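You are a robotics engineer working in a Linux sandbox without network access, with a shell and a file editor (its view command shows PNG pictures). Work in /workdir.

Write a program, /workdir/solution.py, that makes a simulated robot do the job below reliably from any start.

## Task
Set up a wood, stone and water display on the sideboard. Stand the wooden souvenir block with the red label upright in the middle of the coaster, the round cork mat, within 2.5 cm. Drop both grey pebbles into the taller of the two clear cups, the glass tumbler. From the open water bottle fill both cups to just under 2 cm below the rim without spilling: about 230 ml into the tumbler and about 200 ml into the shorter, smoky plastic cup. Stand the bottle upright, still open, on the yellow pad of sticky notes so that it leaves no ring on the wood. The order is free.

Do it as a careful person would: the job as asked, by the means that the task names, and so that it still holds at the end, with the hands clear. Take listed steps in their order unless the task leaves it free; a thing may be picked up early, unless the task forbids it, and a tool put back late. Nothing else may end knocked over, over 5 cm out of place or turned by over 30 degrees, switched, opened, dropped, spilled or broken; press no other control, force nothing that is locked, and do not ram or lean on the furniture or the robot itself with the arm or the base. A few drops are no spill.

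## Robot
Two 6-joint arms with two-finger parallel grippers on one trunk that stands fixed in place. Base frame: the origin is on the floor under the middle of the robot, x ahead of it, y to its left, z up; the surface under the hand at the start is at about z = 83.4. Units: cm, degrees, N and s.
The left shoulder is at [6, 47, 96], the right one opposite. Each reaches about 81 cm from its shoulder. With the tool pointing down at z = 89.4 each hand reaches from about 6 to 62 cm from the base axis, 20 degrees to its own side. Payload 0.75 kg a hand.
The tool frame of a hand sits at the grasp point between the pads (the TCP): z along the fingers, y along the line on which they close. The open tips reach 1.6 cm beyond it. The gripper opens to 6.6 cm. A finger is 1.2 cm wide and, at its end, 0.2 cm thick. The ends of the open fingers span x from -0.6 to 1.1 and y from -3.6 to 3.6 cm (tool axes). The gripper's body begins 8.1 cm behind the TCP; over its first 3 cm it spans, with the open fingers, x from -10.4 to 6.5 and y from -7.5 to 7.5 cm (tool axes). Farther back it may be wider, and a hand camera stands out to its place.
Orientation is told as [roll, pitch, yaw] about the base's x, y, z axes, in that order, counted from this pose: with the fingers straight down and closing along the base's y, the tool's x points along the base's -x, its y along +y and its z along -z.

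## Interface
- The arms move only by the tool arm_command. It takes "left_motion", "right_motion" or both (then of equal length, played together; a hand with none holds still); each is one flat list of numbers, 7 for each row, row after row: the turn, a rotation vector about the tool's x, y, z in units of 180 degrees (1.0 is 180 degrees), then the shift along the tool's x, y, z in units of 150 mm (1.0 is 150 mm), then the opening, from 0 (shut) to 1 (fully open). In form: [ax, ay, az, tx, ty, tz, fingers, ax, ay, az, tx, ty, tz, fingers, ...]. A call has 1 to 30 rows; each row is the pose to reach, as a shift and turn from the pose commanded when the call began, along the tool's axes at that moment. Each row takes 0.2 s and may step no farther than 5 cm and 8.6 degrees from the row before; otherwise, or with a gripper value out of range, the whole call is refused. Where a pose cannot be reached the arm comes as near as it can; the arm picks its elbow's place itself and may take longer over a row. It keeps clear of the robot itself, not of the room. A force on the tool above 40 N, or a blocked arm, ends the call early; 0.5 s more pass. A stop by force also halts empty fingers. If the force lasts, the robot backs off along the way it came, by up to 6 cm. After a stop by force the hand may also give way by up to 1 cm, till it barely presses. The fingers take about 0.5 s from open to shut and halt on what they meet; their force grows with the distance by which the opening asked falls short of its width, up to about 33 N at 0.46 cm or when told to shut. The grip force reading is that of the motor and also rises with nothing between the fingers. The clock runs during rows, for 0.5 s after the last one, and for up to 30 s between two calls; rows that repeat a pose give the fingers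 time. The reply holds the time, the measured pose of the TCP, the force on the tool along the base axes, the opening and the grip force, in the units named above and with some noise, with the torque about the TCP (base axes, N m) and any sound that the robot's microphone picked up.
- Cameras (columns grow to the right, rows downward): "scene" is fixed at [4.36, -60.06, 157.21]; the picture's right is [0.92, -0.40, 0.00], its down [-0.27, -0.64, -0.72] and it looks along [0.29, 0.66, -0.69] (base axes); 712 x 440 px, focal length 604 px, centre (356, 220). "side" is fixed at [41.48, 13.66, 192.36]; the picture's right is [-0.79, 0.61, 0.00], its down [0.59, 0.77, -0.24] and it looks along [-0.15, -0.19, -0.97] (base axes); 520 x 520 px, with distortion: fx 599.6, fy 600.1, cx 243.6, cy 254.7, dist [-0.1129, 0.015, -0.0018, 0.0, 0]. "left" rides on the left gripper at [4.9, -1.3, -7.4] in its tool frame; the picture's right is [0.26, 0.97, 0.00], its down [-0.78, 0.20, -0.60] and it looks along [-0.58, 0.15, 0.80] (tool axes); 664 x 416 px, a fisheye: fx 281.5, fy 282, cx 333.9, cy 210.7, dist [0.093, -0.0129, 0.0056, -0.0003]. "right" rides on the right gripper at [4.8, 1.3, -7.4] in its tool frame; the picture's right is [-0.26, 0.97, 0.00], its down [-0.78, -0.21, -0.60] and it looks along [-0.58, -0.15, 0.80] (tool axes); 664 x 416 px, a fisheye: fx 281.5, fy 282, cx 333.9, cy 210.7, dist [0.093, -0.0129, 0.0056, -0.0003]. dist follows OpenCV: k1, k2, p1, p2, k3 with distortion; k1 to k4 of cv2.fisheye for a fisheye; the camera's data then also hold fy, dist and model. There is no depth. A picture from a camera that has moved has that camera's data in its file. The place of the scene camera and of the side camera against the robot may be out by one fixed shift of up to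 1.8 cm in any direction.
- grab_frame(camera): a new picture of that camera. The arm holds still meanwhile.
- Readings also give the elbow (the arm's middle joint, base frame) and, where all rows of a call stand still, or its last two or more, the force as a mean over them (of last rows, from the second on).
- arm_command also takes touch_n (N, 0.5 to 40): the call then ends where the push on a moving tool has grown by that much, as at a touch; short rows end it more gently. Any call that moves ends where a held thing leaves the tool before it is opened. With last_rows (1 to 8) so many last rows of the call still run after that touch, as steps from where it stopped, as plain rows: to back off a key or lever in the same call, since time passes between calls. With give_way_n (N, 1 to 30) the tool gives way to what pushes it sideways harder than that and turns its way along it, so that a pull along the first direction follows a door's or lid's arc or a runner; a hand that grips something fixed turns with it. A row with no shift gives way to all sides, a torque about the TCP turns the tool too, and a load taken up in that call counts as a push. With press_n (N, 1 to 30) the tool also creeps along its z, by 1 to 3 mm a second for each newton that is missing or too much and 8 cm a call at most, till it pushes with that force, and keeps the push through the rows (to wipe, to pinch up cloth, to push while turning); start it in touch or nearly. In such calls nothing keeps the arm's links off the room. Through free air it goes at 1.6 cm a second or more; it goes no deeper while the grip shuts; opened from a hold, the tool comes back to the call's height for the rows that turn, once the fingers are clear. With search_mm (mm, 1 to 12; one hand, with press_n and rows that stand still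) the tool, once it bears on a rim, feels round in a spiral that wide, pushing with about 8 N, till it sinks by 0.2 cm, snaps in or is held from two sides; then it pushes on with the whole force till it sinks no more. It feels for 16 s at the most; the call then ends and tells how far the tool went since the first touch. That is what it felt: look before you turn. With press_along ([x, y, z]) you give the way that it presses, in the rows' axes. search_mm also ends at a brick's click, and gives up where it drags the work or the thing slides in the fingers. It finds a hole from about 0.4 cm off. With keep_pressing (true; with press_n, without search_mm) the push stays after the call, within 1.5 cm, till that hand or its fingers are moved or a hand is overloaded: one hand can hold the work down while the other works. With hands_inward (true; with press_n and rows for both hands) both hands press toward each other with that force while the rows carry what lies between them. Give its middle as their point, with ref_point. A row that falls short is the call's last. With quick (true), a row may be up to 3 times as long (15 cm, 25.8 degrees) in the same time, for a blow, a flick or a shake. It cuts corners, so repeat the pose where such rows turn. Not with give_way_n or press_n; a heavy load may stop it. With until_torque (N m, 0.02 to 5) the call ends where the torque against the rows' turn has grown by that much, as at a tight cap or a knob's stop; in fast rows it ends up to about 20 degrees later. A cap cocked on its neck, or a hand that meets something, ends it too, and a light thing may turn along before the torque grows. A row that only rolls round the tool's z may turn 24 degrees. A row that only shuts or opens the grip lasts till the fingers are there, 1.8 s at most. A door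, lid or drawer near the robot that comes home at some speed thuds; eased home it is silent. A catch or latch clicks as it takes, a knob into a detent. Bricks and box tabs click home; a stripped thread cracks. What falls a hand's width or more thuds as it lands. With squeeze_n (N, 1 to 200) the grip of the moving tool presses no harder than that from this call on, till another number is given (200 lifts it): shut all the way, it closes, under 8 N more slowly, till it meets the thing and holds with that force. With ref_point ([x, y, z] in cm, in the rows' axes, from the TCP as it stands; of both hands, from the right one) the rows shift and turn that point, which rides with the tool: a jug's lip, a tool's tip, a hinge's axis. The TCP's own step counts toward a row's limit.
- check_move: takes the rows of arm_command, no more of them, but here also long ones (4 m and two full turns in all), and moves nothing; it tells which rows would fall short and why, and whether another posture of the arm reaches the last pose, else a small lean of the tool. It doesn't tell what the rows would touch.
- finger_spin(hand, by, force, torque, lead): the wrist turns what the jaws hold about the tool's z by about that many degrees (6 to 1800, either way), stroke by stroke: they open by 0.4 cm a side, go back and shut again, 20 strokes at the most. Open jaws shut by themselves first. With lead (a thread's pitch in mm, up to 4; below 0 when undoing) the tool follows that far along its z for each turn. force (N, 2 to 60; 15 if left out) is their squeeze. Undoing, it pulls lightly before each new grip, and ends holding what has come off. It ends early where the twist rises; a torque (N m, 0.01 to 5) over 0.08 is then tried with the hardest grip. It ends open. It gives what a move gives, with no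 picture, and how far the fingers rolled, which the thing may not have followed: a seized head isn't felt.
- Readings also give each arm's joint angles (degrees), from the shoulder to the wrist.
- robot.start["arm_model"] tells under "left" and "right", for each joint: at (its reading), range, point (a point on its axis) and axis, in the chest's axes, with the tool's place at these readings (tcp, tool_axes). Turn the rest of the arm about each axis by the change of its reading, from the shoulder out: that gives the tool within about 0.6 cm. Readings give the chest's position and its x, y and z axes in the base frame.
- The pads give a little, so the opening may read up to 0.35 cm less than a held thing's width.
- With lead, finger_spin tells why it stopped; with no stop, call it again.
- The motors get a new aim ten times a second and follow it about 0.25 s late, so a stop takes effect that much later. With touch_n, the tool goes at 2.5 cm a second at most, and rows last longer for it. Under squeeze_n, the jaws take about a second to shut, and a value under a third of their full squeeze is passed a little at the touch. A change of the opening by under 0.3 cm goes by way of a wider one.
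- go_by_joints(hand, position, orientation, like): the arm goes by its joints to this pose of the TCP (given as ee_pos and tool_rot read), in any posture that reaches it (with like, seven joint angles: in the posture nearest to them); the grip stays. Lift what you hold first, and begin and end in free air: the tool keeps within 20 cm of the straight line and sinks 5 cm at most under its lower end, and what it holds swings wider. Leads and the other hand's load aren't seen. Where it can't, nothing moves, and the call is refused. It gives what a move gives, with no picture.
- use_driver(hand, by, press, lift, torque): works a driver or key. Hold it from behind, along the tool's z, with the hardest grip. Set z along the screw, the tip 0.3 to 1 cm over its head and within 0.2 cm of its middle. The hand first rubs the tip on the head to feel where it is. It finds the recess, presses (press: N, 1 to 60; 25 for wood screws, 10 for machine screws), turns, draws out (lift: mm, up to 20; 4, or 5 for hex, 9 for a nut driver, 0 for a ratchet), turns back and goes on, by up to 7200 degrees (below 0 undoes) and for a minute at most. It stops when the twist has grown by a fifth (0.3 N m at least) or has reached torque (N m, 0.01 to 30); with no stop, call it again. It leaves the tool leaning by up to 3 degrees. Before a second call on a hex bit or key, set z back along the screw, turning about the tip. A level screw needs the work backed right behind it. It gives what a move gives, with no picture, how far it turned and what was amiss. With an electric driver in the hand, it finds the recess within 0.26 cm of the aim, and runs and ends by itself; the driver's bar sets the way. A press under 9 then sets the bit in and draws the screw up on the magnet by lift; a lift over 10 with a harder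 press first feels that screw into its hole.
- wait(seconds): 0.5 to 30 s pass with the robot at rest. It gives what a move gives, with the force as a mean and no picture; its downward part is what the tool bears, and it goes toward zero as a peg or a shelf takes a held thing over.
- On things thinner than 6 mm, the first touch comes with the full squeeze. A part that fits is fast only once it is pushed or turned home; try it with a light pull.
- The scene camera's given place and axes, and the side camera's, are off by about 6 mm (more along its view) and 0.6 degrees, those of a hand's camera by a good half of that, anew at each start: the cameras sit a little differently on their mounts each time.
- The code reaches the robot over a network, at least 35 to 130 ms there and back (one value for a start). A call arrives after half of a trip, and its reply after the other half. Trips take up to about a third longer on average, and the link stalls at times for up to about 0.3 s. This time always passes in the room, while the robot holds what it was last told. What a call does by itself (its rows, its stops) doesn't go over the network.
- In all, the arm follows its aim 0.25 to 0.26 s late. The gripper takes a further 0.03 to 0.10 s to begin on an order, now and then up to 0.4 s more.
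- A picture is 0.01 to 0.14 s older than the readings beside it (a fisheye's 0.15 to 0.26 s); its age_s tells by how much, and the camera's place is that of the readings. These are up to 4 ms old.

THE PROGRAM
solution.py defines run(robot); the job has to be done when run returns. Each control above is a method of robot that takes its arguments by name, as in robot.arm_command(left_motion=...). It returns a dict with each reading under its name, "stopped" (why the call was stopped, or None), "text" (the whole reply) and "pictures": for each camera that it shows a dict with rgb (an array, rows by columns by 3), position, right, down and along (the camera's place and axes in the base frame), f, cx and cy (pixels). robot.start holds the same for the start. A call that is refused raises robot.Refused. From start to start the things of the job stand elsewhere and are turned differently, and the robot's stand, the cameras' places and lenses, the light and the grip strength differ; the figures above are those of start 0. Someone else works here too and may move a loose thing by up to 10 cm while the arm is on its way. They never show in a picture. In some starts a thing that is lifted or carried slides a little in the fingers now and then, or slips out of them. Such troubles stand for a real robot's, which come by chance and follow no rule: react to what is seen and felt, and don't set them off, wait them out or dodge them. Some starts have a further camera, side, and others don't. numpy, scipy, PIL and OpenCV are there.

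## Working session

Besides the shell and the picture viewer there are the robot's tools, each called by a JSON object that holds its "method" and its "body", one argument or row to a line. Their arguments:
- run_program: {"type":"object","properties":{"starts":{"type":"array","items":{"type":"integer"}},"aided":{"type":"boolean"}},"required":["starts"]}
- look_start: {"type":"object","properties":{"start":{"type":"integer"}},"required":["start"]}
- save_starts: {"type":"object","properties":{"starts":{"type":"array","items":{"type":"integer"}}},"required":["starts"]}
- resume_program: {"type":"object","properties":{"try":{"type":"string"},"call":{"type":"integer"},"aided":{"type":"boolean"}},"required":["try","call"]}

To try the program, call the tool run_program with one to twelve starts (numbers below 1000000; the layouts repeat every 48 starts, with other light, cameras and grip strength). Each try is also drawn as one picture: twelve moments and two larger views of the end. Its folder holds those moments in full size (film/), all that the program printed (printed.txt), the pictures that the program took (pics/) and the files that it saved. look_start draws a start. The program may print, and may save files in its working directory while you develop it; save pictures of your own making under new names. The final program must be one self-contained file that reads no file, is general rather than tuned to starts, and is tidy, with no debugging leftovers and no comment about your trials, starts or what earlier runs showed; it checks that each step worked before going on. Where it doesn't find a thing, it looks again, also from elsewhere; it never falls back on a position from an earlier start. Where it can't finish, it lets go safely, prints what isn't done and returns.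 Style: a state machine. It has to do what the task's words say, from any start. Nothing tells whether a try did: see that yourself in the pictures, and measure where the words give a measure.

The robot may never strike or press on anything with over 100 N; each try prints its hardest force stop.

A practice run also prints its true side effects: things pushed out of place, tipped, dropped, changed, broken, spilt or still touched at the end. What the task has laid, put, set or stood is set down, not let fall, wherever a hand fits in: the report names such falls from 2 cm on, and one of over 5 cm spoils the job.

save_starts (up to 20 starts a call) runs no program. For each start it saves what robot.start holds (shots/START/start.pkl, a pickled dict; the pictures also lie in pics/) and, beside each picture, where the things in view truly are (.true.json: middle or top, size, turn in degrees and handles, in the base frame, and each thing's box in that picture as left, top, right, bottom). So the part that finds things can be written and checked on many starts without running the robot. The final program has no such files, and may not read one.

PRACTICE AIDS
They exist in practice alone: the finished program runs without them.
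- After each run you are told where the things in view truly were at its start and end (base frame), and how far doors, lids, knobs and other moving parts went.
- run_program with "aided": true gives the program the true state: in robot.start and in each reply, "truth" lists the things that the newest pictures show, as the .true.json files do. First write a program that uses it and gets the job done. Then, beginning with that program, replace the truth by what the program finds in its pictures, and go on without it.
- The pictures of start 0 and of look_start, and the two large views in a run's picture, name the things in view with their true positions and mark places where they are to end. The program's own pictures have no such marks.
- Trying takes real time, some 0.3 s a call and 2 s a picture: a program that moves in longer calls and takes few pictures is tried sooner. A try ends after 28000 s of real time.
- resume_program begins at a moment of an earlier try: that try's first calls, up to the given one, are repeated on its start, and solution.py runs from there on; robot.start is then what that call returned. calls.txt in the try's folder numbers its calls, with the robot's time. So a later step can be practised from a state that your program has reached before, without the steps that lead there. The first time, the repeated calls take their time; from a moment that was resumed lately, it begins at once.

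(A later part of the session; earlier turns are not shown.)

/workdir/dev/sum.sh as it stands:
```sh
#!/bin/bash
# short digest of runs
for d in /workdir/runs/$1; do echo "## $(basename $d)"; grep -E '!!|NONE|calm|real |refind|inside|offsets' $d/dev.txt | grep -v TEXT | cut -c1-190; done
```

{"method": "run_program", "body": {
  "starts": [131,132,136,138,139,140,141,147],
  "aided": true
}}

```text
start 131: the program ran to its end; ended at 381 s after 316 calls; force stops 0; side effects: none; picture: runs/019_start131/film.png
truly, at the start (base frame, cm): wooden souvenir block middle [32.6, -2.9, 89.7], turned -90.0 degrees; coaster top [33.9, 11.1, 84.0], turned -122.0 degrees; pebble middle [34.4, -36.4, 84.1], turned 124.0 degrees; tumbler middle [35.1, -17.8, 88.0], turned -179.0 degrees; pebble middle [32.9, -27.0, 84.1], turned -125.0 degrees; water bottle middle [50.2, -34.4, 94.1], turned -88.0 degrees; clear pen cup middle [53.6, -12.0, 87.2], turned -99.0 degrees; sticky notes middle [51.9, -25.7, 83.9], turned 176.0 degrees; model ship middle [45.3, 63.0, 103.6], turned -90.0 degrees; forest picture block middle [39.5, 54.7, 87.4], turned -90.0 degrees; lid middle [47.0, -45.8, 84.1], turned -90.0 degrees; keepsake chest lid middle [50.4, 14.0, 95.4], turned to -0.0 degrees (shut 0.0, open 92.0); camera middle [48.5, 9.6, 101.1], turned -90.0 degrees
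truly, at the end (base frame, cm): wooden souvenir block middle [34.1, 11.1, 90.3], turned -75.0 degrees; coaster top [34.0, 11.1, 84.0], turned -121.0 degrees; pebble middle [36.4, -17.8, 85.4], turned 33.0 degrees; tumbler middle [34.8, -17.7, 88.0], turned -175.0 degrees; pebble middle [34.1, -18.1, 85.3], turned -62.0 degrees; water bottle middle [51.0, -26.0, 95.1], turned -80.0 degrees; clear pen cup middle [53.6, -12.0, 87.2], turned -99.0 degrees; sticky notes middle [51.9, -25.7, 83.9], turned 176.0 degrees; model ship middle [45.3, 63.0, 103.6], turned -90.0 degrees; right light bar button middle [52.2, -54.3, 95.6], slid to -0.0 (shut 0.0, open 0.3); forest picture block middle [39.5, 54.7, 87.4], turned -90.0 degrees; lid middle [47.0, -45.8, 84.1], turned -90.0 degrees
truly, parts that move: keepsake chest lid turns from 0 (shut) to 92 (open) degrees: -0 at the start, -0 to -0 on the way, -0 at the end; right light bar button slides from 0 (shut) to 3 (open) mm: -0 at the start, -0 to -0 on the way, -0 at the end; keepsake chest drawer slides from 0 (shut) to 90 (open) mm: 0 at the start, 0 to 0 on the way, 0 at the end; sideboard drawer slides from 0 (shut) to 195 (open) mm: 0 at the start, 0 to 0 on the way, 0 at the end

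start 132: the program ran to its end; ended at 463 s after 383 calls; force stops 0; side effects: none; picture: runs/019_start132/film.png
truly, at the start (base frame, cm): wooden souvenir block middle [37.5, -7.9, 89.7], turned -90.0 degrees; coaster top [31.6, 8.9, 84.0], turned -34.0 degrees; pebble middle [34.0, -27.9, 84.1], turned -126.0 degrees; tumbler middle [35.9, -19.3, 88.0], turned -93.0 degrees; pebble middle [39.6, -28.2, 84.1], turned -43.0 degrees; water bottle middle [39.9, -35.1, 94.1], turned 7.0 degrees; clear pen cup middle [48.9, -18.2, 87.2], turned -66.0 degrees; sticky notes middle [53.1, -33.1, 83.9], turned 39.0 degrees; model ship middle [45.3, 63.0, 103.6], turned -90.0 degrees; forest picture block middle [39.5, 54.7, 87.4], turned -90.0 degrees; right light bar button middle [52.2, -54.3, 95.6], slid to -0.0 (shut 0.0, open 0.3); lid middle [47.0, -47.3, 84.1], turned -90.0 degrees; brass trophy middle [50.0, -3.2, 93.1], turned -90.0 degrees
truly, at the end (base frame, cm): wooden souvenir block middle [31.8, 7.6, 90.3], turned -89.0 degrees; coaster top [31.6, 8.9, 84.0], turned -33.0 degrees; pebble middle [35.3, -19.2, 85.6], turned -139.0 degrees; tumbler middle [35.8, -19.2, 88.0], turned -92.0 degrees; pebble middle [36.5, -20.5, 85.3], turned -15.0 degrees; water bottle middle [53.1, -32.9, 95.1], turned -5.0 degrees; clear pen cup middle [48.9, -18.2, 87.2], turned -66.0 degrees; sticky notes middle [53.1, -33.1, 83.9], turned 39.0 degrees; model ship middle [45.3, 63.0, 103.6], turned -90.0 degrees; right light bar button middle [52.2, -54.3, 95.6], slid to -0.0 (shut 0.0, open 0.3); forest picture block middle [39.5, 54.7, 87.4], turned -90.0 degrees; lid middle [47.0, -47.3, 84.1], turned -90.0 degrees
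truly, parts that move: right light bar button slides from 0 (shut) to 3 (open) mm: -0 at the start, -0 to -0 on the way, -0 at the end; keepsake chest lid turns from 0 (shut) to 92 (open) degrees: -0 at the start, -0 to -0 on the way, -0 at the end; keepsake chest drawer slides from 0 (shut) to 90 (open) mm: 0 at the start, 0 to 0 on the way, 0 at the end; sideboard drawer slides from 0 (shut) to 195 (open) mm: 0 at the start, 0 to 0 on the way, 0 at the end

start 136: the program ran to its end; ended at 394 s after 318 calls; force stops 0; side effects: none; picture: runs/019_start136/film.png
truly, at the start (base frame, cm): wooden souvenir block middle [40.2, -1.6, 89.7], turned -90.0 degrees; coaster top [35.7, 24.0, 84.0], turned -151.0 degrees; pebble middle [38.3, -21.3, 84.1], turned 110.0 degrees; tumbler middle [30.4, -9.8, 88.0], turned -149.0 degrees; pebble middle [37.2, -27.7, 84.1], turned 126.0 degrees; water bottle middle [40.7, -37.4, 94.1], turned 20.0 degrees; clear pen cup middle [49.7, -13.5, 87.2], turned 91.0 degrees; sticky notes middle [46.9, -23.1, 83.9], turned -89.0 degrees; model ship middle [45.2, 63.0, 103.6], turned -90.0 degrees; forest picture block middle [39.5, 54.7, 87.4], turned -90.0 degrees; lid middle [49.7, -41.0, 84.1], turned -90.0 degrees; right light bar button middle [52.2, -54.3, 95.6], slid to -0.0 (shut 0.0, open 0.3); coaster middle [35.7, 24.0, 83.7], turned -151.0 degrees; keepsake chest lid middle [53.2, 18.8, 95.4], turned to -0.0 degrees (shut 0.0, open 92.0); camera middle [51.3, 14.4, 101.1], turned -90.0 degrees; brass trophy middle [52.7, 3.1, 93.1], turned -90.0 degrees
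truly, at the end (base frame, cm): wooden souvenir block middle [35.6, 23.0, 90.3], turned -89.0 degrees; coaster top [35.8, 24.0, 84.0], turned -151.0 degrees; pebble middle [30.2, -12.2, 85.5], turned 171.0 degrees; tumbler middle [30.4, -9.8, 88.0], turned -149.0 degrees; pebble middle [30.6, -9.5, 85.3], turned 155.0 degrees; water bottle middle [46.6, -22.9, 95.1], turned 22.0 degrees; clear pen cup middle [49.7, -13.5, 87.2], turned 91.0 degrees; sticky notes middle [46.9, -23.1, 83.9], turned -89.0 degrees; model ship middle [45.2, 63.0, 103.6], turned -90.0 degrees; right light bar button middle [52.2, -54.3, 95.6], slid to -0.0 (shut 0.0, open 0.3); forest picture block middle [39.5, 54.7, 87.4], turned -90.0 degrees; coaster middle [35.8, 24.0, 83.7], turned -151.0 degrees; lid middle [49.7, -41.0, 84.1], turned -90.0 degrees; keepsake chest lid middle [53.2, 18.8, 95.4], turned to -0.0 degrees (shut 0.0, open 92.0); camera middle [51.3, 14.4, 101.1], turned -90.0 degrees
truly, parts that move: right light bar button slides from 0 (shut) to 3 (open) mm: -0 at the start, -0 to -0 on the way, -0 at the end; keepsake chest lid turns from 0 (shut) to 92 (open) degrees: -0 at the start, -0 to -0 on the way, -0 at the end; keepsake chest drawer slides from 0 (shut) to 90 (open) mm: 0 at the start, 0 to 0 on the way, 0 at the end; sideboard drawer slides from 0 (shut) to 195 (open) mm: 0 at the start, 0 to 0 on the way, 0 at the end

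start 138: the program ran to its end; ended at 382 s after 319 calls; force stops 0; side effects: none; picture: runs/019_start138/film.png
truly, at the start (base frame, cm): wooden souvenir block middle [30.7, -3.1, 89.7], turned -90.0 degrees; coaster top [32.0, 13.6, 84.0], turned -66.0 degrees; pebble middle [30.3, -25.8, 84.1], turned -81.0 degrees; tumbler middle [30.3, -18.0, 88.0], turned -90.0 degrees; pebble middle [29.1, -31.1, 84.1], turned -156.0 degrees; water bottle middle [36.7, -33.1, 94.1], turned -83.0 degrees; clear pen cup middle [50.2, -27.2, 87.2], turned -34.0 degrees; sticky notes middle [52.0, -39.0, 83.9], turned -79.0 degrees; model ship middle [45.3, 58.0, 103.6], turned -90.0 degrees; forest picture block middle [39.5, 49.7, 87.4], turned -90.0 degrees; lid middle [43.3, -46.0, 84.1], turned -90.0 degrees; right light bar button middle [52.2, -59.3, 95.6], slid to -0.0 (shut 0.0, open 0.3); keepsake chest lid middle [46.8, 13.8, 95.4], turned to -0.0 degrees (shut 0.0, open 92.0); camera middle [44.9, 9.4, 101.1], turned -90.0 degrees; brass trophy middle [46.3, -1.9, 93.1], turned -90.0 degrees
truly, at the end (base frame, cm): wooden souvenir block middle [31.6, 12.1, 90.3], turned -105.0 degrees; coaster top [32.0, 13.6, 84.0], turned -66.0 degrees; pebble middle [32.5, -17.4, 85.6], turned -58.0 degrees; tumbler middle [30.3, -18.0, 88.0], turned -90.0 degrees; pebble middle [28.8, -18.0, 85.3], turned -47.0 degrees; water bottle middle [52.0, -39.1, 95.1], turned -102.0 degrees; clear pen cup middle [50.2, -27.2, 87.2], turned -34.0 degrees; sticky notes middle [52.0, -39.0, 83.9], turned -79.0 degrees; model ship middle [45.3, 58.0, 103.6], turned -90.0 degrees; forest picture block middle [39.5, 49.7, 87.4], turned -90.0 degrees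; right light bar button middle [52.2, -59.3, 95.6], slid to -0.0 (shut 0.0, open 0.3); lid middle [43.3, -46.0, 84.1], turned -90.0 degrees; keepsake chest lid middle [46.8, 13.8, 95.4], turned to -0.0 degrees (shut 0.0, open 92.0); camera middle [44.9, 9.4, 101.1], turned -90.0 degrees
truly, parts that move: right light bar button slides from 0 (shut) to 3 (open) mm: -0 at the start, -0 to -0 on the way, -0 at the end; keepsake chest lid turns from 0 (shut) to 92 (open) degrees: -0 at the start, -0 to -0 on the way, -0 at the end; keepsake chest drawer slides from 0 (shut) to 90 (open) mm: 0 at the start, 0 to 0 on the way, 0 at the end; sideboard drawer slides from 0 (shut) to 195 (open) mm: 0 at the start, 0 to 0 on the way, 0 at the end

start 139: the program ran to its end; ended at 407 s after 305 calls; force stops 0; side effects: none; picture: runs/019_start139/film.png
truly, at the start (base frame, cm): wooden souvenir block middle [32.0, 6.3, 89.7], turned -90.0 degrees; coaster top [31.4, 24.5, 84.0], turned 142.0 degrees; pebble middle [30.8, -15.3, 84.1], turned 146.0 degrees; tumbler middle [39.2, -6.4, 88.0], turned -74.0 degrees; pebble middle [43.8, -31.7, 84.1], turned -76.0 degrees; water bottle middle [35.3, -26.9, 94.1], turned -90.0 degrees; clear pen cup middle [53.8, -5.9, 87.2], turned -155.0 degrees; sticky notes middle [53.2, -25.0, 83.9], turned -110.0 degrees; model ship middle [45.2, 63.0, 103.6], turned -90.0 degrees; forest picture block middle [39.5, 54.7, 87.4], turned -90.0 degrees; keepsake chest lid middle [50.4, 22.5, 95.4], turned to -0.0 degrees (shut 0.0, open 92.0); camera middle [48.5, 18.1, 101.1], turned -90.0 degrees; lid middle [47.0, -37.3, 84.1], turned -90.0 degrees; coaster middle [31.4, 24.5, 83.7], turned 142.0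 degrees; keepsake chest middle [50.7, 22.5, 89.0], turned -90.0 degrees; brass trophy middle [50.0, 6.8, 93.1], turned -90.0 degrees
truly, at the end (base frame, cm): wooden souvenir block middle [31.8, 23.8, 90.3], turned -90.0 degrees; coaster top [31.4, 24.4, 84.0], turned 142.0 degrees; pebble middle [38.7, -6.2, 85.2], turned 134.0 degrees; tumbler middle [39.2, -6.4, 88.0], turned -74.0 degrees; pebble middle [40.8, -7.2, 85.3], turned -92.0 degrees; water bottle middle [53.3, -25.5, 95.1], turned -86.0 degrees; clear pen cup middle [53.8, -5.9, 87.2], turned -155.0 degrees; sticky notes middle [53.2, -25.0, 83.9], turned -110.0 degrees; model ship middle [45.2, 63.0, 103.6], turned -90.0 degrees; right light bar button middle [52.2, -54.3, 95.6], slid to -0.0 (shut 0.0, open 0.3); forest picture block middle [39.5, 54.7, 87.4], turned -90.0 degrees; coaster middle [31.4, 24.4, 83.7], turned 142.0 degrees; lid middle [47.0, -37.3, 84.1], turned -90.0 degrees; camera middle [48.5, 18.1, 101.1], turned -90.0 degrees; keepsake chest lid middle [50.4, 22.5, 95.4], turned to -0.0 degrees (shut 0.0, open 92.0); keepsake chest middle [50.7, 22.5, 89.0], turned -90.0 degrees
truly, parts that move: keepsake chest lid turns from 0 (shut) to 92 (open) degrees: -0 at the start, -0 to -0 on the way, -0 at the end; right light bar button slides from 0 (shut) to 3 (open) mm: -0 at the start, -0 to -0 on the way, -0 at the end; keepsake chest drawer slides from 0 (shut) to 90 (open) mm: 0 at the start, 0 to 0 on the way, 0 at the end; sideboard drawer slides from 0 (shut) to 195 (open) mm: 0 at the start, 0 to 0 on the way, 0 at the end

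start 140: the program ran to its end; ended at 498 s after 399 calls; force stops 0; side effects: pebble on the floor; picture: runs/019_start140/film.png
truly, at the start (base frame, cm): wooden souvenir block middle [43.4, -4.7, 89.7], turned -90.0 degrees; coaster top [35.4, 19.6, 84.0], turned -89.0 degrees; pebble middle [35.2, -28.9, 84.1], turned -26.0 degrees; tumbler middle [35.3, -19.9, 88.0], turned -176.0 degrees; pebble middle [42.4, -20.2, 84.1], turned -148.0 degrees; water bottle middle [39.6, -36.7, 94.1], turned 127.0 degrees; clear pen cup middle [54.2, -19.9, 87.2], turned 155.0 degrees; sticky notes middle [53.5, -33.2, 83.9], turned -22.0 degrees; model ship middle [50.3, 57.9, 103.6], turned -90.0 degrees; right light bar button middle [57.2, -59.3, 95.6], slid to -0.0 (shut 0.0, open 0.3); lid middle [48.6, -46.0, 84.1], turned -90.0 degrees; forest picture block middle [44.5, 49.7, 87.4], turned -90.0 degrees; coaster middle [35.4, 19.6, 83.7], turned -89.0 degrees
truly, at the end (base frame, cm): wooden souvenir block middle [35.3, 18.9, 90.3], turned -105.0 degrees; coaster top [35.4, 19.7, 84.0], turned -89.0 degrees; pebble middle [16.6, -30.0, 0.6], turned 46.0 degrees; tumbler middle [37.1, -14.8, 88.0], turned -179.0 degrees; pebble middle [35.8, -13.3, 85.3], turned 87.0 degrees; water bottle middle [53.2, -33.2, 95.1], turned 124.0 degrees; clear pen cup middle [54.2, -19.9, 87.2], turned 155.0 degrees; sticky notes middle [53.5, -33.2, 83.9], turned -22.0 degrees; model ship middle [50.3, 57.9, 103.6], turned -90.0 degrees; forest picture block middle [44.5, 49.7, 87.4], turned -90.0 degrees; lid middle [48.6, -46.0, 84.1], turned -90.0 degrees; right light bar button middle [57.2, -59.3, 95.6], slid to -0.0 (shut 0.0, open 0.3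); coaster middle [35.4, 19.7, 83.7], turned -89.0 degrees
truly, parts that move: right light bar button slides from 0 (shut) to 3 (open) mm: -0 at the start, -0 to -0 on the way, -0 at the end; keepsake chest lid turns from 0 (shut) to 92 (open) degrees: -0 at the start, -0 to -0 on the way, -0 at the end; keepsake chest drawer slides from 0 (shut) to 90 (open) mm: 0 at the start, 0 to 0 on the way, 0 at the end; sideboard drawer slides from 0 (shut) to 195 (open) mm: 0 at the start, 0 to 0 on the way, 0 at the end
Trouble: the tumbler is not where it was.
Trouble: the right arm stopped: stopped in row 4 (right hand): the held thing left the tool; the commanded pose is now the measured one.
Trouble: the pebble 1 is not where it was.
Trouble: the pebble 1 is not where it was.
Trouble: the pebble 1 is not to be seen.
Trouble: the tumbler is not where it was.
Trouble: the tumbler is not where it was.
Not done: drop one pebble into the tumbler.

start 141: the program ran to its end; ended at 446 s after 329 calls; force stops 0; side effects: none; picture: runs/019_start141/film.png
truly, at the start (base frame, cm): wooden souvenir block middle [35.0, -6.0, 89.7], turned -90.0 degrees; coaster top [37.2, 21.9, 84.0], turned -173.0 degrees; pebble middle [36.2, -26.8, 84.1], turned 161.0 degrees; tumbler middle [34.2, -18.9, 88.0], turned 97.0 degrees; pebble middle [48.3, -19.3, 84.1], turned 175.0 degrees; water bottle middle [39.1, -36.8, 94.1], turned -5.0 degrees; clear pen cup middle [47.9, -7.0, 87.2], turned 177.0 degrees; sticky notes middle [49.1, -29.1, 83.9], turned 73.0 degrees; model ship middle [45.2, 58.0, 103.6], turned -90.0 degrees; right light bar button middle [52.2, -59.3, 95.6], slid to -0.0 (shut 0.0, open 0.3); forest picture block middle [39.5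, 49.7, 87.4], turned -90.0 degrees; lid middle [47.0, -42.8, 84.1], turned -90.0 degrees; coaster middle [37.2, 21.9, 83.7], turned -173.0 degrees; keepsake chest lid middle [50.4, 17.1, 95.4], turned to -0.0 degrees (shut 0.0, open 92.0); camera middle [48.5, 12.7, 101.1], turned -90.0 degrees
truly, at the end (base frame, cm): wooden souvenir block middle [38.0, 21.3, 90.3], turned -60.0 degrees; coaster top [37.3, 21.8, 84.0], turned -173.0 degrees; pebble middle [34.3, -18.2, 85.3], turned 113.0 degrees; tumbler middle [34.2, -18.9, 88.0], turned 97.0 degrees; pebble middle [32.3, -19.5, 85.3], turned -171.0 degrees; water bottle middle [47.4, -29.0, 95.1], turned -11.0 degrees; clear pen cup middle [47.9, -7.0, 87.2], turned 177.0 degrees; sticky notes middle [49.1, -29.1, 83.9], turned 73.0 degrees; model ship middle [45.2, 58.0, 103.6], turned -90.0 degrees; forest picture block middle [39.5, 49.7, 87.4], turned -90.0 degrees; right light bar button middle [52.2, -59.3, 95.6], slid to -0.0 (shut 0.0, open 0.3); lid middle [47.0, -42.8, 84.1], turned -90.0 degrees; coaster middle [37.3, 21.8, 83.7], turned -173.0 degrees; keepsake chest lid middle [50.4, 17.1, 95.4], turned to -0.0 degrees (shut 0.0, open 92.0); camera middle [48.5, 12.7, 101.1], turned -90.0 degrees
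truly, parts that move: right light bar button slides from 0 (shut) to 3 (open) mm: -0 at the start, -0 to -0 on the way, -0 at the end; keepsake chest lid turns from 0 (shut) to 92 (open) degrees: -0 at the start, -0 to -0 on the way, -0 at the end; keepsake chest drawer slides from 0 (shut) to 90 (open) mm: 0 at the start, 0 to 0 on the way, 0 at the end; sideboard drawer slides from 0 (shut) to 195 (open) mm: 0 at the start, 0 to 0 on the way, 0 at the end
Trouble: the cup is not where it was.

start 147: the program ran to its end; ended at 436 s after 346 calls; force stops 0; side effects: none; picture: runs/019_start147/film.png
truly, at the start (base frame, cm): wooden souvenir block middle [45.1, -4.9, 89.7], turned -90.0 degrees; coaster top [39.2, 10.2, 84.0], turned 59.0 degrees; pebble middle [34.2, -33.2, 84.1], turned 63.0 degrees; tumbler middle [39.0, -25.7, 88.0], turned -90.0 degrees; pebble middle [52.1, -36.6, 84.1], turned 121.0 degrees; water bottle middle [45.7, -40.9, 94.1], turned 81.0 degrees; clear pen cup middle [59.5, -21.5, 87.2], turned -176.0 degrees; sticky notes middle [60.1, -35.1, 83.9], turned -31.0 degrees; model ship middle [50.3, 57.9, 103.6], turned -90.0 degrees; forest picture block middle [44.5, 49.7, 87.4], turned -90.0 degrees; right light bar button middle [57.2, -59.3, 95.6], slid to -0.0 (shut 0.0, open 0.3); lid middle [52.0, -53.7, 84.1], turned -90.0 degrees; brass trophy middle [55.0, -9.6, 93.1], turned -90.0 degrees; camera middle [53.5, 1.7, 101.1], turned -90.0 degrees
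truly, at the end (base frame, cm): wooden souvenir block middle [39.1, 9.9, 90.3], turned -105.0 degrees; coaster top [39.2, 10.2, 84.0], turned 59.0 degrees; pebble middle [39.1, -25.9, 85.3], turned 94.0 degrees; tumbler middle [39.0, -25.7, 88.0], turned -90.0 degrees; pebble middle [41.2, -25.5, 85.3], turned 108.0 degrees; water bottle middle [59.8, -35.1, 95.1], turned 76.0 degrees; clear pen cup middle [59.5, -21.5, 87.2], turned -176.0 degrees; sticky notes middle [60.0, -35.1, 83.9], turned -31.0 degrees; model ship middle [50.3, 57.9, 103.6], turned -90.0 degrees; right light bar button middle [57.2, -59.3, 95.6], slid to -0.0 (shut 0.0, open 0.3); lid middle [52.0, -53.7, 84.1], turned -90.0 degrees
truly, parts that move: right light bar button slides from 0 (shut) to 3 (open) mm: -0 at the start, -0 to -0 on the way, -0 at the end; keepsake chest lid turns from 0 (shut) to 92 (open) degrees: -0 at the start, -0 to -0 on the way, -0 at the end; keepsake chest drawer slides from 0 (shut) to 90 (open) mm: 0 at the start, 0 to 0 on the way, 0 at the end; sideboard drawer slides from 0 (shut) to 195 (open) mm: 0 at the start, 0 to 0 on the way, 0 at the end
Trouble: the cup is not where it was.
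```

```bash
cd /workdir; cp -r src v/src_run019; dev/sum.sh '019*' | grep -vE "offsets|refind block|inside" | cut -c1-150 | sed 's/  */ /g'
```

```text
## 019_start131
212 260.9 level v41 tilt 46.5 47 peak 6.20 (0.42) est 6.23+-0.13 bias 0.6 ease 28 content 291 prior 6.32 calm
228 277.1 level v45 tilt 46.3 47 peak 7.35 (0.38) est 7.37+-0.14 bias 0.6 ease 27 content 245 prior 7.34 calm
269 317.4 level v56 tilt 45.9 46 peak 4.95 (0.79) est 4.89+-0.10 bias 0.6 ease 26 content 78 prior 4.61 calm
284 334.4 level v59 tilt 46.0 46 peak 5.75 (0.86) est 5.70+-0.11 bias 0.6 ease 26 content 45 prior 5.68 calm
314 371.2 refind bottle [62, 63] 0.51[ 51.3 -25.4 0. ]; 0.66[ 51. -25.5 0. ]; -> [ 50.97 -25.52 0. ] truth [ 51. -26. 84.4]
316 380.6 real 890 s, cpu 59 s, pictures 64
## 019_start132
128 178.2 refind bottle [22, 23] 0.45[ 52.6 -32.8 0. ]; 0.70[ 52.5 -33. 0. ]; -> [ 52.5 -32.97 0. ] truth [ 53. -33.1 84.4]
280 347.9 level v48 tilt 46.4 47 peak 6.60 (0.56) est 6.56+-0.14 bias 0.6 ease 30 content 283 prior 6.38 calm
294 362.8 level v51 tilt 46.3 47 peak 7.40 (0.54) est 7.42+-0.11 bias 0.6 ease 30 content 247 prior 7.40 calm
337 403.3 level v63 tilt 45.9 46 peak 4.85 (0.70) est 4.81+-0.10 bias 0.5 ease 30 content 82 prior 4.64 calm
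353 420.5 level v67 tilt 46.3 47 peak 5.80 (0.74) est 5.76+-0.10 bias 0.5 ease 30 content 45 prior 5.68 calm
381 453.8 refind bottle [70, 71] 0.45[ 52.4 -32.9 0. ]; 0.69[ 52.6 -32.9 0. ]; -> [ 52.59 -32.89 0. ] truth [ 53.1 -32.9 84.4]
383 462.7 real 985 s, cpu 65 s, pictures 72
## 019_start136
219 277.8 level v41 tilt 46.7 47 peak 6.45 (0.43) est 6.43+-0.14 bias 0.3 ease 25 content 285 prior 6.30 calm
233 292.9 level v44 tilt 46.5 47 peak 7.35 (0.38) est 7.36+-0.14 bias 0.2 ease 25 content 246 prior 7.35 calm
271 332.8 level v54 tilt 45.9 46 peak 4.65 (0.62) est 4.60+-0.14 bias 0.3 ease 27 content 91 prior 4.56 calm
287 350.4 level v58 tilt 46.4 46 peak 5.90 (0.71) est 5.86+-0.09 bias 0.4 ease 27 content 40 prior 5.65 calm
316 385.5 refind bottle [61, 62] 0.62[ 46.5 -23.3 0. ]; 0.65[ 46.4 -23.3 0. ]; -> [ 46.39 -23.26 0. ] truth [ 46.6 -22.9 84.4]
318 393.9 real 883 s, cpu 56 s, pictures 63
## 019_start138
207 250.9 level v42 tilt 46.2 46 peak 6.00 (0.51) est 6.10+-0.18 bias -0.0 ease 29 content 300 prior 6.31 calm
224 267.4 level v46 tilt 46.2 46 peak 7.40 (0.36) est 7.39+-0.14 bias -0.2 ease 29 content 248 prior 7.33 calm
262 307.6 level v56 tilt 45.1 45 peak 4.80 (0.69) est 4.75+-0.10 bias 0.1 ease 28 content 87 prior 4.61 calm
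278 324.9 level v60 tilt 46.5 46 peak 5.40 (0.71) est 5.47+-0.10 bias -0.3 ease 28 content 58 prior 5.66 calm
286 338.0 level v61 tilt 46.6 47 peak 5.50 (0.67) est 5.54+-0.10 bias -0.5 ease 29 content 55 prior 5.65 calm
317 373.2 refind bottle [64, 65] 0.60[ 52.5 -39.8 0. ]; 0.62[ 52.2 -39.8 0. ]; -> [ 52.22 -39.77 0. ] truth [ 52. -39.1 84.4]
319 381.9 real 916 s, cpu 58 s, pictures 66
## 019_start139
205 280.8 level v41 tilt 45.6 46 peak 6.90 (0.60) est 6.87+-0.12 bias 0.5 ease 24 content 267 prior 6.37 calm
219 297.1 level v44 tilt 46.9 47 peak 7.50 (0.49) est 7.48+-0.11 bias 0.5 ease 24 content 241 prior 7.49 calm
257 338.4 level v55 tilt 46.4 47 peak 4.80 (0.77) est 4.76+-0.12 bias 0.8 ease 24 content 79 prior 4.63 calm
274 358.4 level v59 tilt 46.4 47 peak 5.85 (0.80) est 5.82+-0.11 bias 0.7 ease 23 content 35 prior 5.73 calm
303 396.9 refind bottle [62, 63] 0.45[ 54.2 -25. 0. ]; 0.69[ 53.9 -25.1 0. ]; -> [ 53.91 -25.13 0. ] truth [ 53.3 -25.5 84.4]
305 407.0 real 930 s, cpu 60 s, pictures 64
## 019_start140
104 144.5 spot tumbler v19 right range 23 scores [0.22 0.22 0.26 0.27 0.19] NONE
104 144.5 !! Trouble: the tumbler is not where it was.
106 148.3 !! Trouble: the right arm stopped: stopped in row 4 (right hand): the held thing left the tool; the commanded pose is now the measured one.
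117 162.5 refind pebble 1 [20, 21] ; -> [ 25.12 -15.77 2.01] truth [ 16.6 -30. 0. ]
120 168.9 refind pebble 1 [20, 21, 22] ; -> [ 25.12 -15.77 2.01] truth [ 16.6 -30. 0. ]
123 172.2 refind pebble 1 [20, 21, 22, 23] 0.41[ 29.9 -35.3 0.5]; -> [ 29.92 -35.27 0.52] truth [ 16.6 -30. 0. ]
128 184.7 spot pebble 1 v24 right range 18 scores [0.24 0.22 0.29 0.11 0.01] NONE
128 184.7 !! Trouble: the pebble 1 is not where it was.
136 195.5 refind pebble 1 [25, 26] 0.40[ 40.9 -40.8 2.1]; -> [ 40.87 -40.82 2.09] truth [ 42.4 -20.2 83.4]
140 200.7 spot pebble 1 v27 right range 17 scores [0.26 0.23 0.26 0.3 0.36] NONE
140 200.7 !! Trouble: the pebble 1 is not where it was.
148 212.9 refind pebble 1 [28, 29] ; -> [ 40.87 -40.82 2.09] truth [ 42.4 -20.2 83.4]
151 219.6 refind pebble 1 [28, 29, 30] ; -> [ 40.87 -40.82 2.09] truth [ 42.4 -20.2 83.4]
154 225.7 refind pebble 1 [28, 29, 30, 31] ; -> [ 40.87 -40.82 2.09] truth [ 42.4 -20.2 83.4]
157 230.4 refind pebble 1 [28, 29, 30, 31, 32] ; -> [ 40.87 -40.82 2.09] truth [ 42.4 -20.2 83.4]
160 236.3 spot tumbler v33 right range 25 scores [ 0.08 -0.05 -0.04 0.05 0.1 ] NONE
160 236.3 !! Trouble: the pebble 1 is not to be seen.
190 266.0 spot tumbler v36 right range 23 scores [ 0.09 -0. 0.04 0.16 0.13] NONE
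190 266.0 !! Trouble: the tumbler is not where it was.
197 276.2 refind tumbler [37, 38] 0.31[ 34.4 -19.4 0. ]; -> [ 34.4 -19.4 0. ] truth [ 37.1 -14.8 83.4]
200 280.5 spot tumbler v39 right range 24 scores [0.23 0.05 0.22 0.2 0.17] NONE
200 280.5 !! Trouble: the tumbler is not where it was.
207 289.9 refind tumbler [40, 41] 0.37[ 37.3 -15.2 0. ]; -> [ 37.25 -15.2 0. ] truth [ 37.1 -14.8 83.4]
294 379.3 level v59 tilt 46.4 46 peak 5.85 (0.48) est 6.16+-0.18 bias -0.3 ease 29 content 299 prior 6.32 calm
311 396.1 level v63 tilt 45.8 45 peak 7.25 (0.41) est 7.28+-0.12 bias -0.7 ease 29 content 251 prior 7.32 calm
349 435.2 level v73 tilt 45.3 45 peak 4.55 (0.55) est 4.56+-0.14 bias -0.5 ease 28 content 96 prior 4.58 calm
367 453.7 level v78 tilt 46.0 46 peak 5.75 (0.56) est 5.73+-0.11 bias -0.9 ease 28 content 50 prior 5.65 calm
397 488.9 refind bottle [81, 82] 0.52[ 53.4 -34. 0. ]; 0.71[ 53.3 -33.7 0. ]; -> [ 53.3 -33.68 0. ] truth [ 53.2 -33.2 84.4]
399 498.0 !! Not done: drop one pebble into the tumbler.
399 498.0 real 968 s, cpu 69 s, pictures 83
## 019_start141
212 279.6 level v40 tilt 44.5 43 peak 6.00 (0.45) est 6.13+-0.24 bias -0.8 ease 26 content 294 prior 6.39 calm
228 297.4 level v44 tilt 44.6 43 peak 7.30 (0.44) est 7.34+-0.12 bias -1.2 ease 27 content 247 prior 7.38 calm
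233 304.7 spot cup v46 left range 47 scores [0.23 0.09 0.27 0.26 0.25] NONE
233 304.7 !! Trouble: the cup is not where it was.
241 317.3 refind cup [47, 48] 0.56[49. -7.7 0. ]; -> [48.95 -7.7 0. ] truth [47.9 -7. 83.4]
280 369.4 level v58 tilt 44.7 44 peak 4.60 (0.36) est 4.62+-0.13 bias -0.0 ease 27 content 91 prior 4.65 calm
296 388.6 level v62 tilt 44.8 44 peak 5.80 (0.43) est 5.82+-0.12 bias -0.2 ease 27 content 43 prior 5.69 calm
327 436.3 refind bottle [65, 66] 0.44[ 49.1 -30. 0. ] 0.31[ 50.4 -27.7 0. ]; 0.40[ 49.4 -30.3 0. ]; -> [ 49.08 -29.99 0. ] truth [ 47.4 
329 445.5 real 1000 s, cpu 61 s, pictures 67
## 019_start147
228 292.7 level v41 tilt 46.3 46 peak 6.30 (0.46) est 6.31+-0.11 bias 0.1 ease 27 content 291 prior 6.30 calm
251 314.3 level v47 tilt 46.1 44 peak 7.35 (0.51) est 7.36+-0.12 bias -2.6 ease 26 content 249 prior 7.36 calm
256 320.3 spot cup v49 left range 36 scores [0.29 0.29 0.29 0.29 0.28] NONE
256 320.3 !! Trouble: the cup is not where it was.
264 333.1 refind cup [50, 51] 0.56[ 59.2 -20.6 0. ]; -> [ 59.15 -20.6 0. ] truth [ 59.5 -21.5 83.4]
296 369.6 level v59 tilt 46.3 47 peak 4.60 (0.78) est 4.61+-0.09 bias 1.2 ease 29 content 92 prior 4.56 calm
312 387.7 level v63 tilt 46.3 47 peak 5.75 (0.75) est 5.72+-0.09 bias 1.2 ease 29 content 48 prior 5.65 calm
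344 426.7 refind bottle [66, 67] 0.66[ 60.7 -34.3 0. ]; 0.57[ 60.3 -34.3 0. ]; -> [ 60.74 -34.27 0. ] truth [ 59.8 -35.1 84.4]
346 435.7 real 943 s, cpu 60 s, pictures 68
```

```bash
cd /workdir && sed -n '/== pick_pebble pebble 1/,/== pick_bottle/p' runs/019_start140/dev.txt | grep -v TEXT | cut -c1-190 | sed 's/  */ /g' | head -64
```

```text
 77 111.6 == pick_pebble pebble 1
 77 111.6 choice grasp the pebble cost 5.6 [15. 42. 0.] q [ 56. -21. 160. 93. -29. -64.]
 84 123.6 TRUTH MOVED tumbler [35.3, -19.9, 88.0] -> [37.1, -14.8, 88.0] tilt 0
 84 123.6 spot pebble 1 v17 right range 18 scores [0.7 0.66 0.69 0.67 0.59] err [ 0.48 -0.08 0.16] yaw 149 tilt 0.1
 88 127.1 spot pebble 1 v18 right range 13 scores [0.69 0.66 0.51 0.69 0.61] err [ 0.07 -0.18 0.28] yaw 150 tilt 0.2
 98 135.7 touch_down right err [0.28 0.24 0.24] 1.3deg F [ 1. 2. -1.] w 4.57 above [ 0.28 0.24 -0.08]
100 138.0 grasp right err [0.31 0.09 0.23] 1.0deg F [-2. 3. 3.] w 2.06
101 139.6 == drop_pebble pebble 1
101 139.6 choice reach into the tumbler cost 1.6 [-30. 70. 0.] q [ 55. 6. 98. 159. -76. -90.]
104 144.5 spot tumbler v19 right range 23 scores [0.22 0.22 0.26 0.27 0.19] NONE
104 144.5 !! Trouble: the tumbler is not where it was.
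104 144.5 == recover pebble 1
105 146.3 choice look for the tumbler cost 0.1 [-15. 70. 30.] q [ 69. -2. 91. 160. -89. -96.]
106 148.3 !! Trouble: the right arm stopped: stopped in row 4 (right hand): the held thing left the tool; the commanded pose is now the measured one.
106 148.3 == recover pebble 1
107 149.4 release right err [0. 0. 0.] 0.0deg F [0. 2. 1.] w 3.13
109 151.6 choice look for the pebble 1 cost 0.1 [-7.5 70. 30. ] q [ 88. -2. 101. 160. -83. -82.]
112 153.7 TRUTH MOVED pebble3.0 [33.5, -19.7, 97.6] -> [16.6, -30.0, 0.6] tilt 0
112 153.7 choice look for the pebble 1 cost 1.0 [105. 70. 30.] q [ 31. -17. 117. 20. 75. -78.]
117 162.5 refind pebble 1 [20, 21] ; -> [ 25.12 -15.77 2.01] truth [ 16.6 -30. 0. ]
117 162.5 choice look for the pebble 1 cost 0.7 [-97.5 70. 30. ] q [ 66. 30. 56. 11. 77. -33.]
120 168.9 refind pebble 1 [20, 21, 22] ; -> [ 25.12 -15.77 2.01] truth [ 16.6 -30. 0. ]
120 168.9 choice look for the pebble 1 cost 1.9 [150. 70. 30.] q [ 32. 9. 88. 18. 93. -119.]
123 172.2 refind pebble 1 [20, 21, 22, 23] 0.41[ 29.9 -35.3 0.5]; -> [ 29.92 -35.27 0.52] truth [ 16.6 -30. 0. ]
123 172.2 == pick_pebble pebble 1
123 172.2 choice grasp the pebble cost 2.1 [45. 70. 0.] q [ 16. -28. 146. 13. 46. -37.]
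128 184.7 spot pebble 1 v24 right range 18 scores [0.24 0.22 0.29 0.11 0.01] NONE
128 184.7 !! Trouble: the pebble 1 is not where it was.
128 184.7 == recover pebble 1
130 188.8 choice look for the pebble 1 cost 0.1 [45. 70. 30.] q [ -1. -51. 137. 15. 80. -47.]
133 190.7 choice look for the pebble 1 cost 0.6 [120. 70. 30.] q [ -8. -6. 106. 16. 93. -129.]
136 195.5 refind pebble 1 [25, 26] 0.40[ 40.9 -40.8 2.1]; -> [ 40.87 -40.82 2.09] truth [ 42.4 -20.2 83.4]
136 195.5 == pick_pebble pebble 1
136 195.5 choice grasp the pebble cost 7.9 [97.5 42. 0. ] q [ -22. 22. 105. 41. 84. -135.]
140 200.7 spot pebble 1 v27 right range 17 scores [0.26 0.23 0.26 0.3 0.36] NONE
140 200.7 !! Trouble: the pebble 1 is not where it was.
140 200.7 == recover pebble 1
142 205.5 choice look for the pebble 1 cost 0.2 [82.5 70. 30. ] q [ -20. -4. 104. 20. 85. -105.]
145 208.8 choice look for the pebble 1 cost 1.3 [30. 70. 30.] q [ -6. -32. 128. 12. 68. -39.]
148 212.9 refind pebble 1 [28, 29] ; -> [ 40.87 -40.82 2.09] truth [ 42.4 -20.2 83.4]
148 212.9 choice look for the pebble 1 cost 1.9 [150. 80. 30.] q [ -1. 16. 72. 5. 100. -150.]
151 219.6 refind pebble 1 [28, 29, 30] ; -> [ 40.87 -40.82 2.09] truth [ 42.4 -20.2 83.4]
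151 219.6 choice look for the pebble 1 cost 3.1 [52.5 70. 49. ] q [-46. -24. 93. 21. 112. -91.]
154 225.7 refind pebble 1 [28, 29, 30, 31] ; -> [ 40.87 -40.82 2.09] truth [ 42.4 -20.2 83.4]
154 225.7 choice look for the pebble 1 cost 3.2 [97.5 40. 30. ] q [ -36. 29. 84. 35. 103. -137.]
157 230.4 refind pebble 1 [28, 29, 30, 31, 32] ; -> [ 40.87 -40.82 2.09] truth [ 42.4 -20.2 83.4]
157 230.4 choice watch the tumbler cost 0.4 [150. 85. 20.] q [ 37. 10. 87. 5. 85. -114.]
160 236.3 spot tumbler v33 right range 25 scores [ 0.08 -0.05 -0.04 0.05 0.1 ] NONE
160 236.3 inside v33 0
160 236.3 !! Trouble: the pebble 1 is not to be seen.
160 236.3 == recover pebble 1
161 237.9 == pick_pebble pebble 2
161 237.9 choice grasp the pebble cost 3.6 [150. 70. 0.] q [ 26. 31. 72. 16. 88. -127.]
165 242.0 spot pebble 2 v34 right range 17 scores [0.65 0.6 0.75 0.6 0.55] err [ 0.03 -0.15 -0.17] yaw 121 tilt 0.1
170 246.3 spot pebble 2 v35 right range 12 scores [0.55 0.74 0.64 0.52 0.59] err [ 0.02 -0.16 -0.13] yaw 123 tilt 0.1
182 256.3 touch_down right err [-0.08 0.1 0.06] 0.5deg F [-11. -5. 6.] w 4.68 above [-0.08 0.1 0.32]
186 260.4 grasp right err [-0.17 0. -0.49] 0.4deg F [-13. -7. 1.] w 1.87
187 261.9 == drop_pebble pebble 2
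187 261.9 choice reach into the tumbler cost 0.2 [-15. 90. 180.] q [ 43. 8. 92. -0. 80. -122.]
190 266.0 spot tumbler v36 right range 23 scores [ 0.09 -0. 0.04 0.16 0.13] NONE
190 266.0 !! Trouble: the tumbler is not where it was.
190 266.0 == recover pebble 2
191 267.7 choice look for the tumbler cost 0.2 [127.5 70. 30. ] q [ 17. 11. 75. 19. 101. -108.]
194 271.2 choice look for the tumbler cost 0.7 [45. 70. 30.] q [ 43. -26. 114. 1. 72. -2.]
```

```bash
cd /workdir; ls; wc -l src/*
```

```text
build.sh
dev
pics
runs
shots
solution.py
src
start0
v
    87 src/00_head.py
   155 src/10_view.py
    54 src/20_arm.py
   108 src/30_calib.py
   257 src/40_shapes.py
   201 src/50_plan.py
   100 src/55_scene.py
   290 src/60_hand.py
   169 src/70_choose.py
   135 src/80_water.py
   450 src/90_job.py
  2006 total
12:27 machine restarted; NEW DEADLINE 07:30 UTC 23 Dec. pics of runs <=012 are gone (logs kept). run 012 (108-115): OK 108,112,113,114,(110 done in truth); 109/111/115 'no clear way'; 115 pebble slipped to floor
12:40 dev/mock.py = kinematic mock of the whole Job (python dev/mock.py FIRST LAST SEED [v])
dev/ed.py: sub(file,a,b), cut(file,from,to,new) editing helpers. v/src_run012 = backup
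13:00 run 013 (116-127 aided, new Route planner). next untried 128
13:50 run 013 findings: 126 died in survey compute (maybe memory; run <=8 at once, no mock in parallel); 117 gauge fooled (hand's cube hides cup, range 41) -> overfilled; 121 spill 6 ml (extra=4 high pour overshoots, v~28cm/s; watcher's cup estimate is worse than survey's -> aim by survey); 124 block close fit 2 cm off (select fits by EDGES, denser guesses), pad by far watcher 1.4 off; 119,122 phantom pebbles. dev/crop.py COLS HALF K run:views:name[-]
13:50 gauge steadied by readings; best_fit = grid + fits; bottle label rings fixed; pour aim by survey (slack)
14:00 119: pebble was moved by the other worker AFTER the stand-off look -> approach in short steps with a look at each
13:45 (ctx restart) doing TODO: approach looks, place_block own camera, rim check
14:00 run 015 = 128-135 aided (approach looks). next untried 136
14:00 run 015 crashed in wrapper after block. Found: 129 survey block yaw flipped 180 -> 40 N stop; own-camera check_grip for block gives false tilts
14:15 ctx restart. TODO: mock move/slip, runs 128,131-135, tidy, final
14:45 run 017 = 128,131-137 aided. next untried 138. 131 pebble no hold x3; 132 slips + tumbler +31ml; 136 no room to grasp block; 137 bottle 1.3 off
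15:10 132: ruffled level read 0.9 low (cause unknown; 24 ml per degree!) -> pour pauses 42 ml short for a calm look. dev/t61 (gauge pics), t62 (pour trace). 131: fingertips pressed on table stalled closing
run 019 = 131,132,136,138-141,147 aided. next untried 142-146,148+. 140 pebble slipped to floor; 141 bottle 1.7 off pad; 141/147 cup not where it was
```

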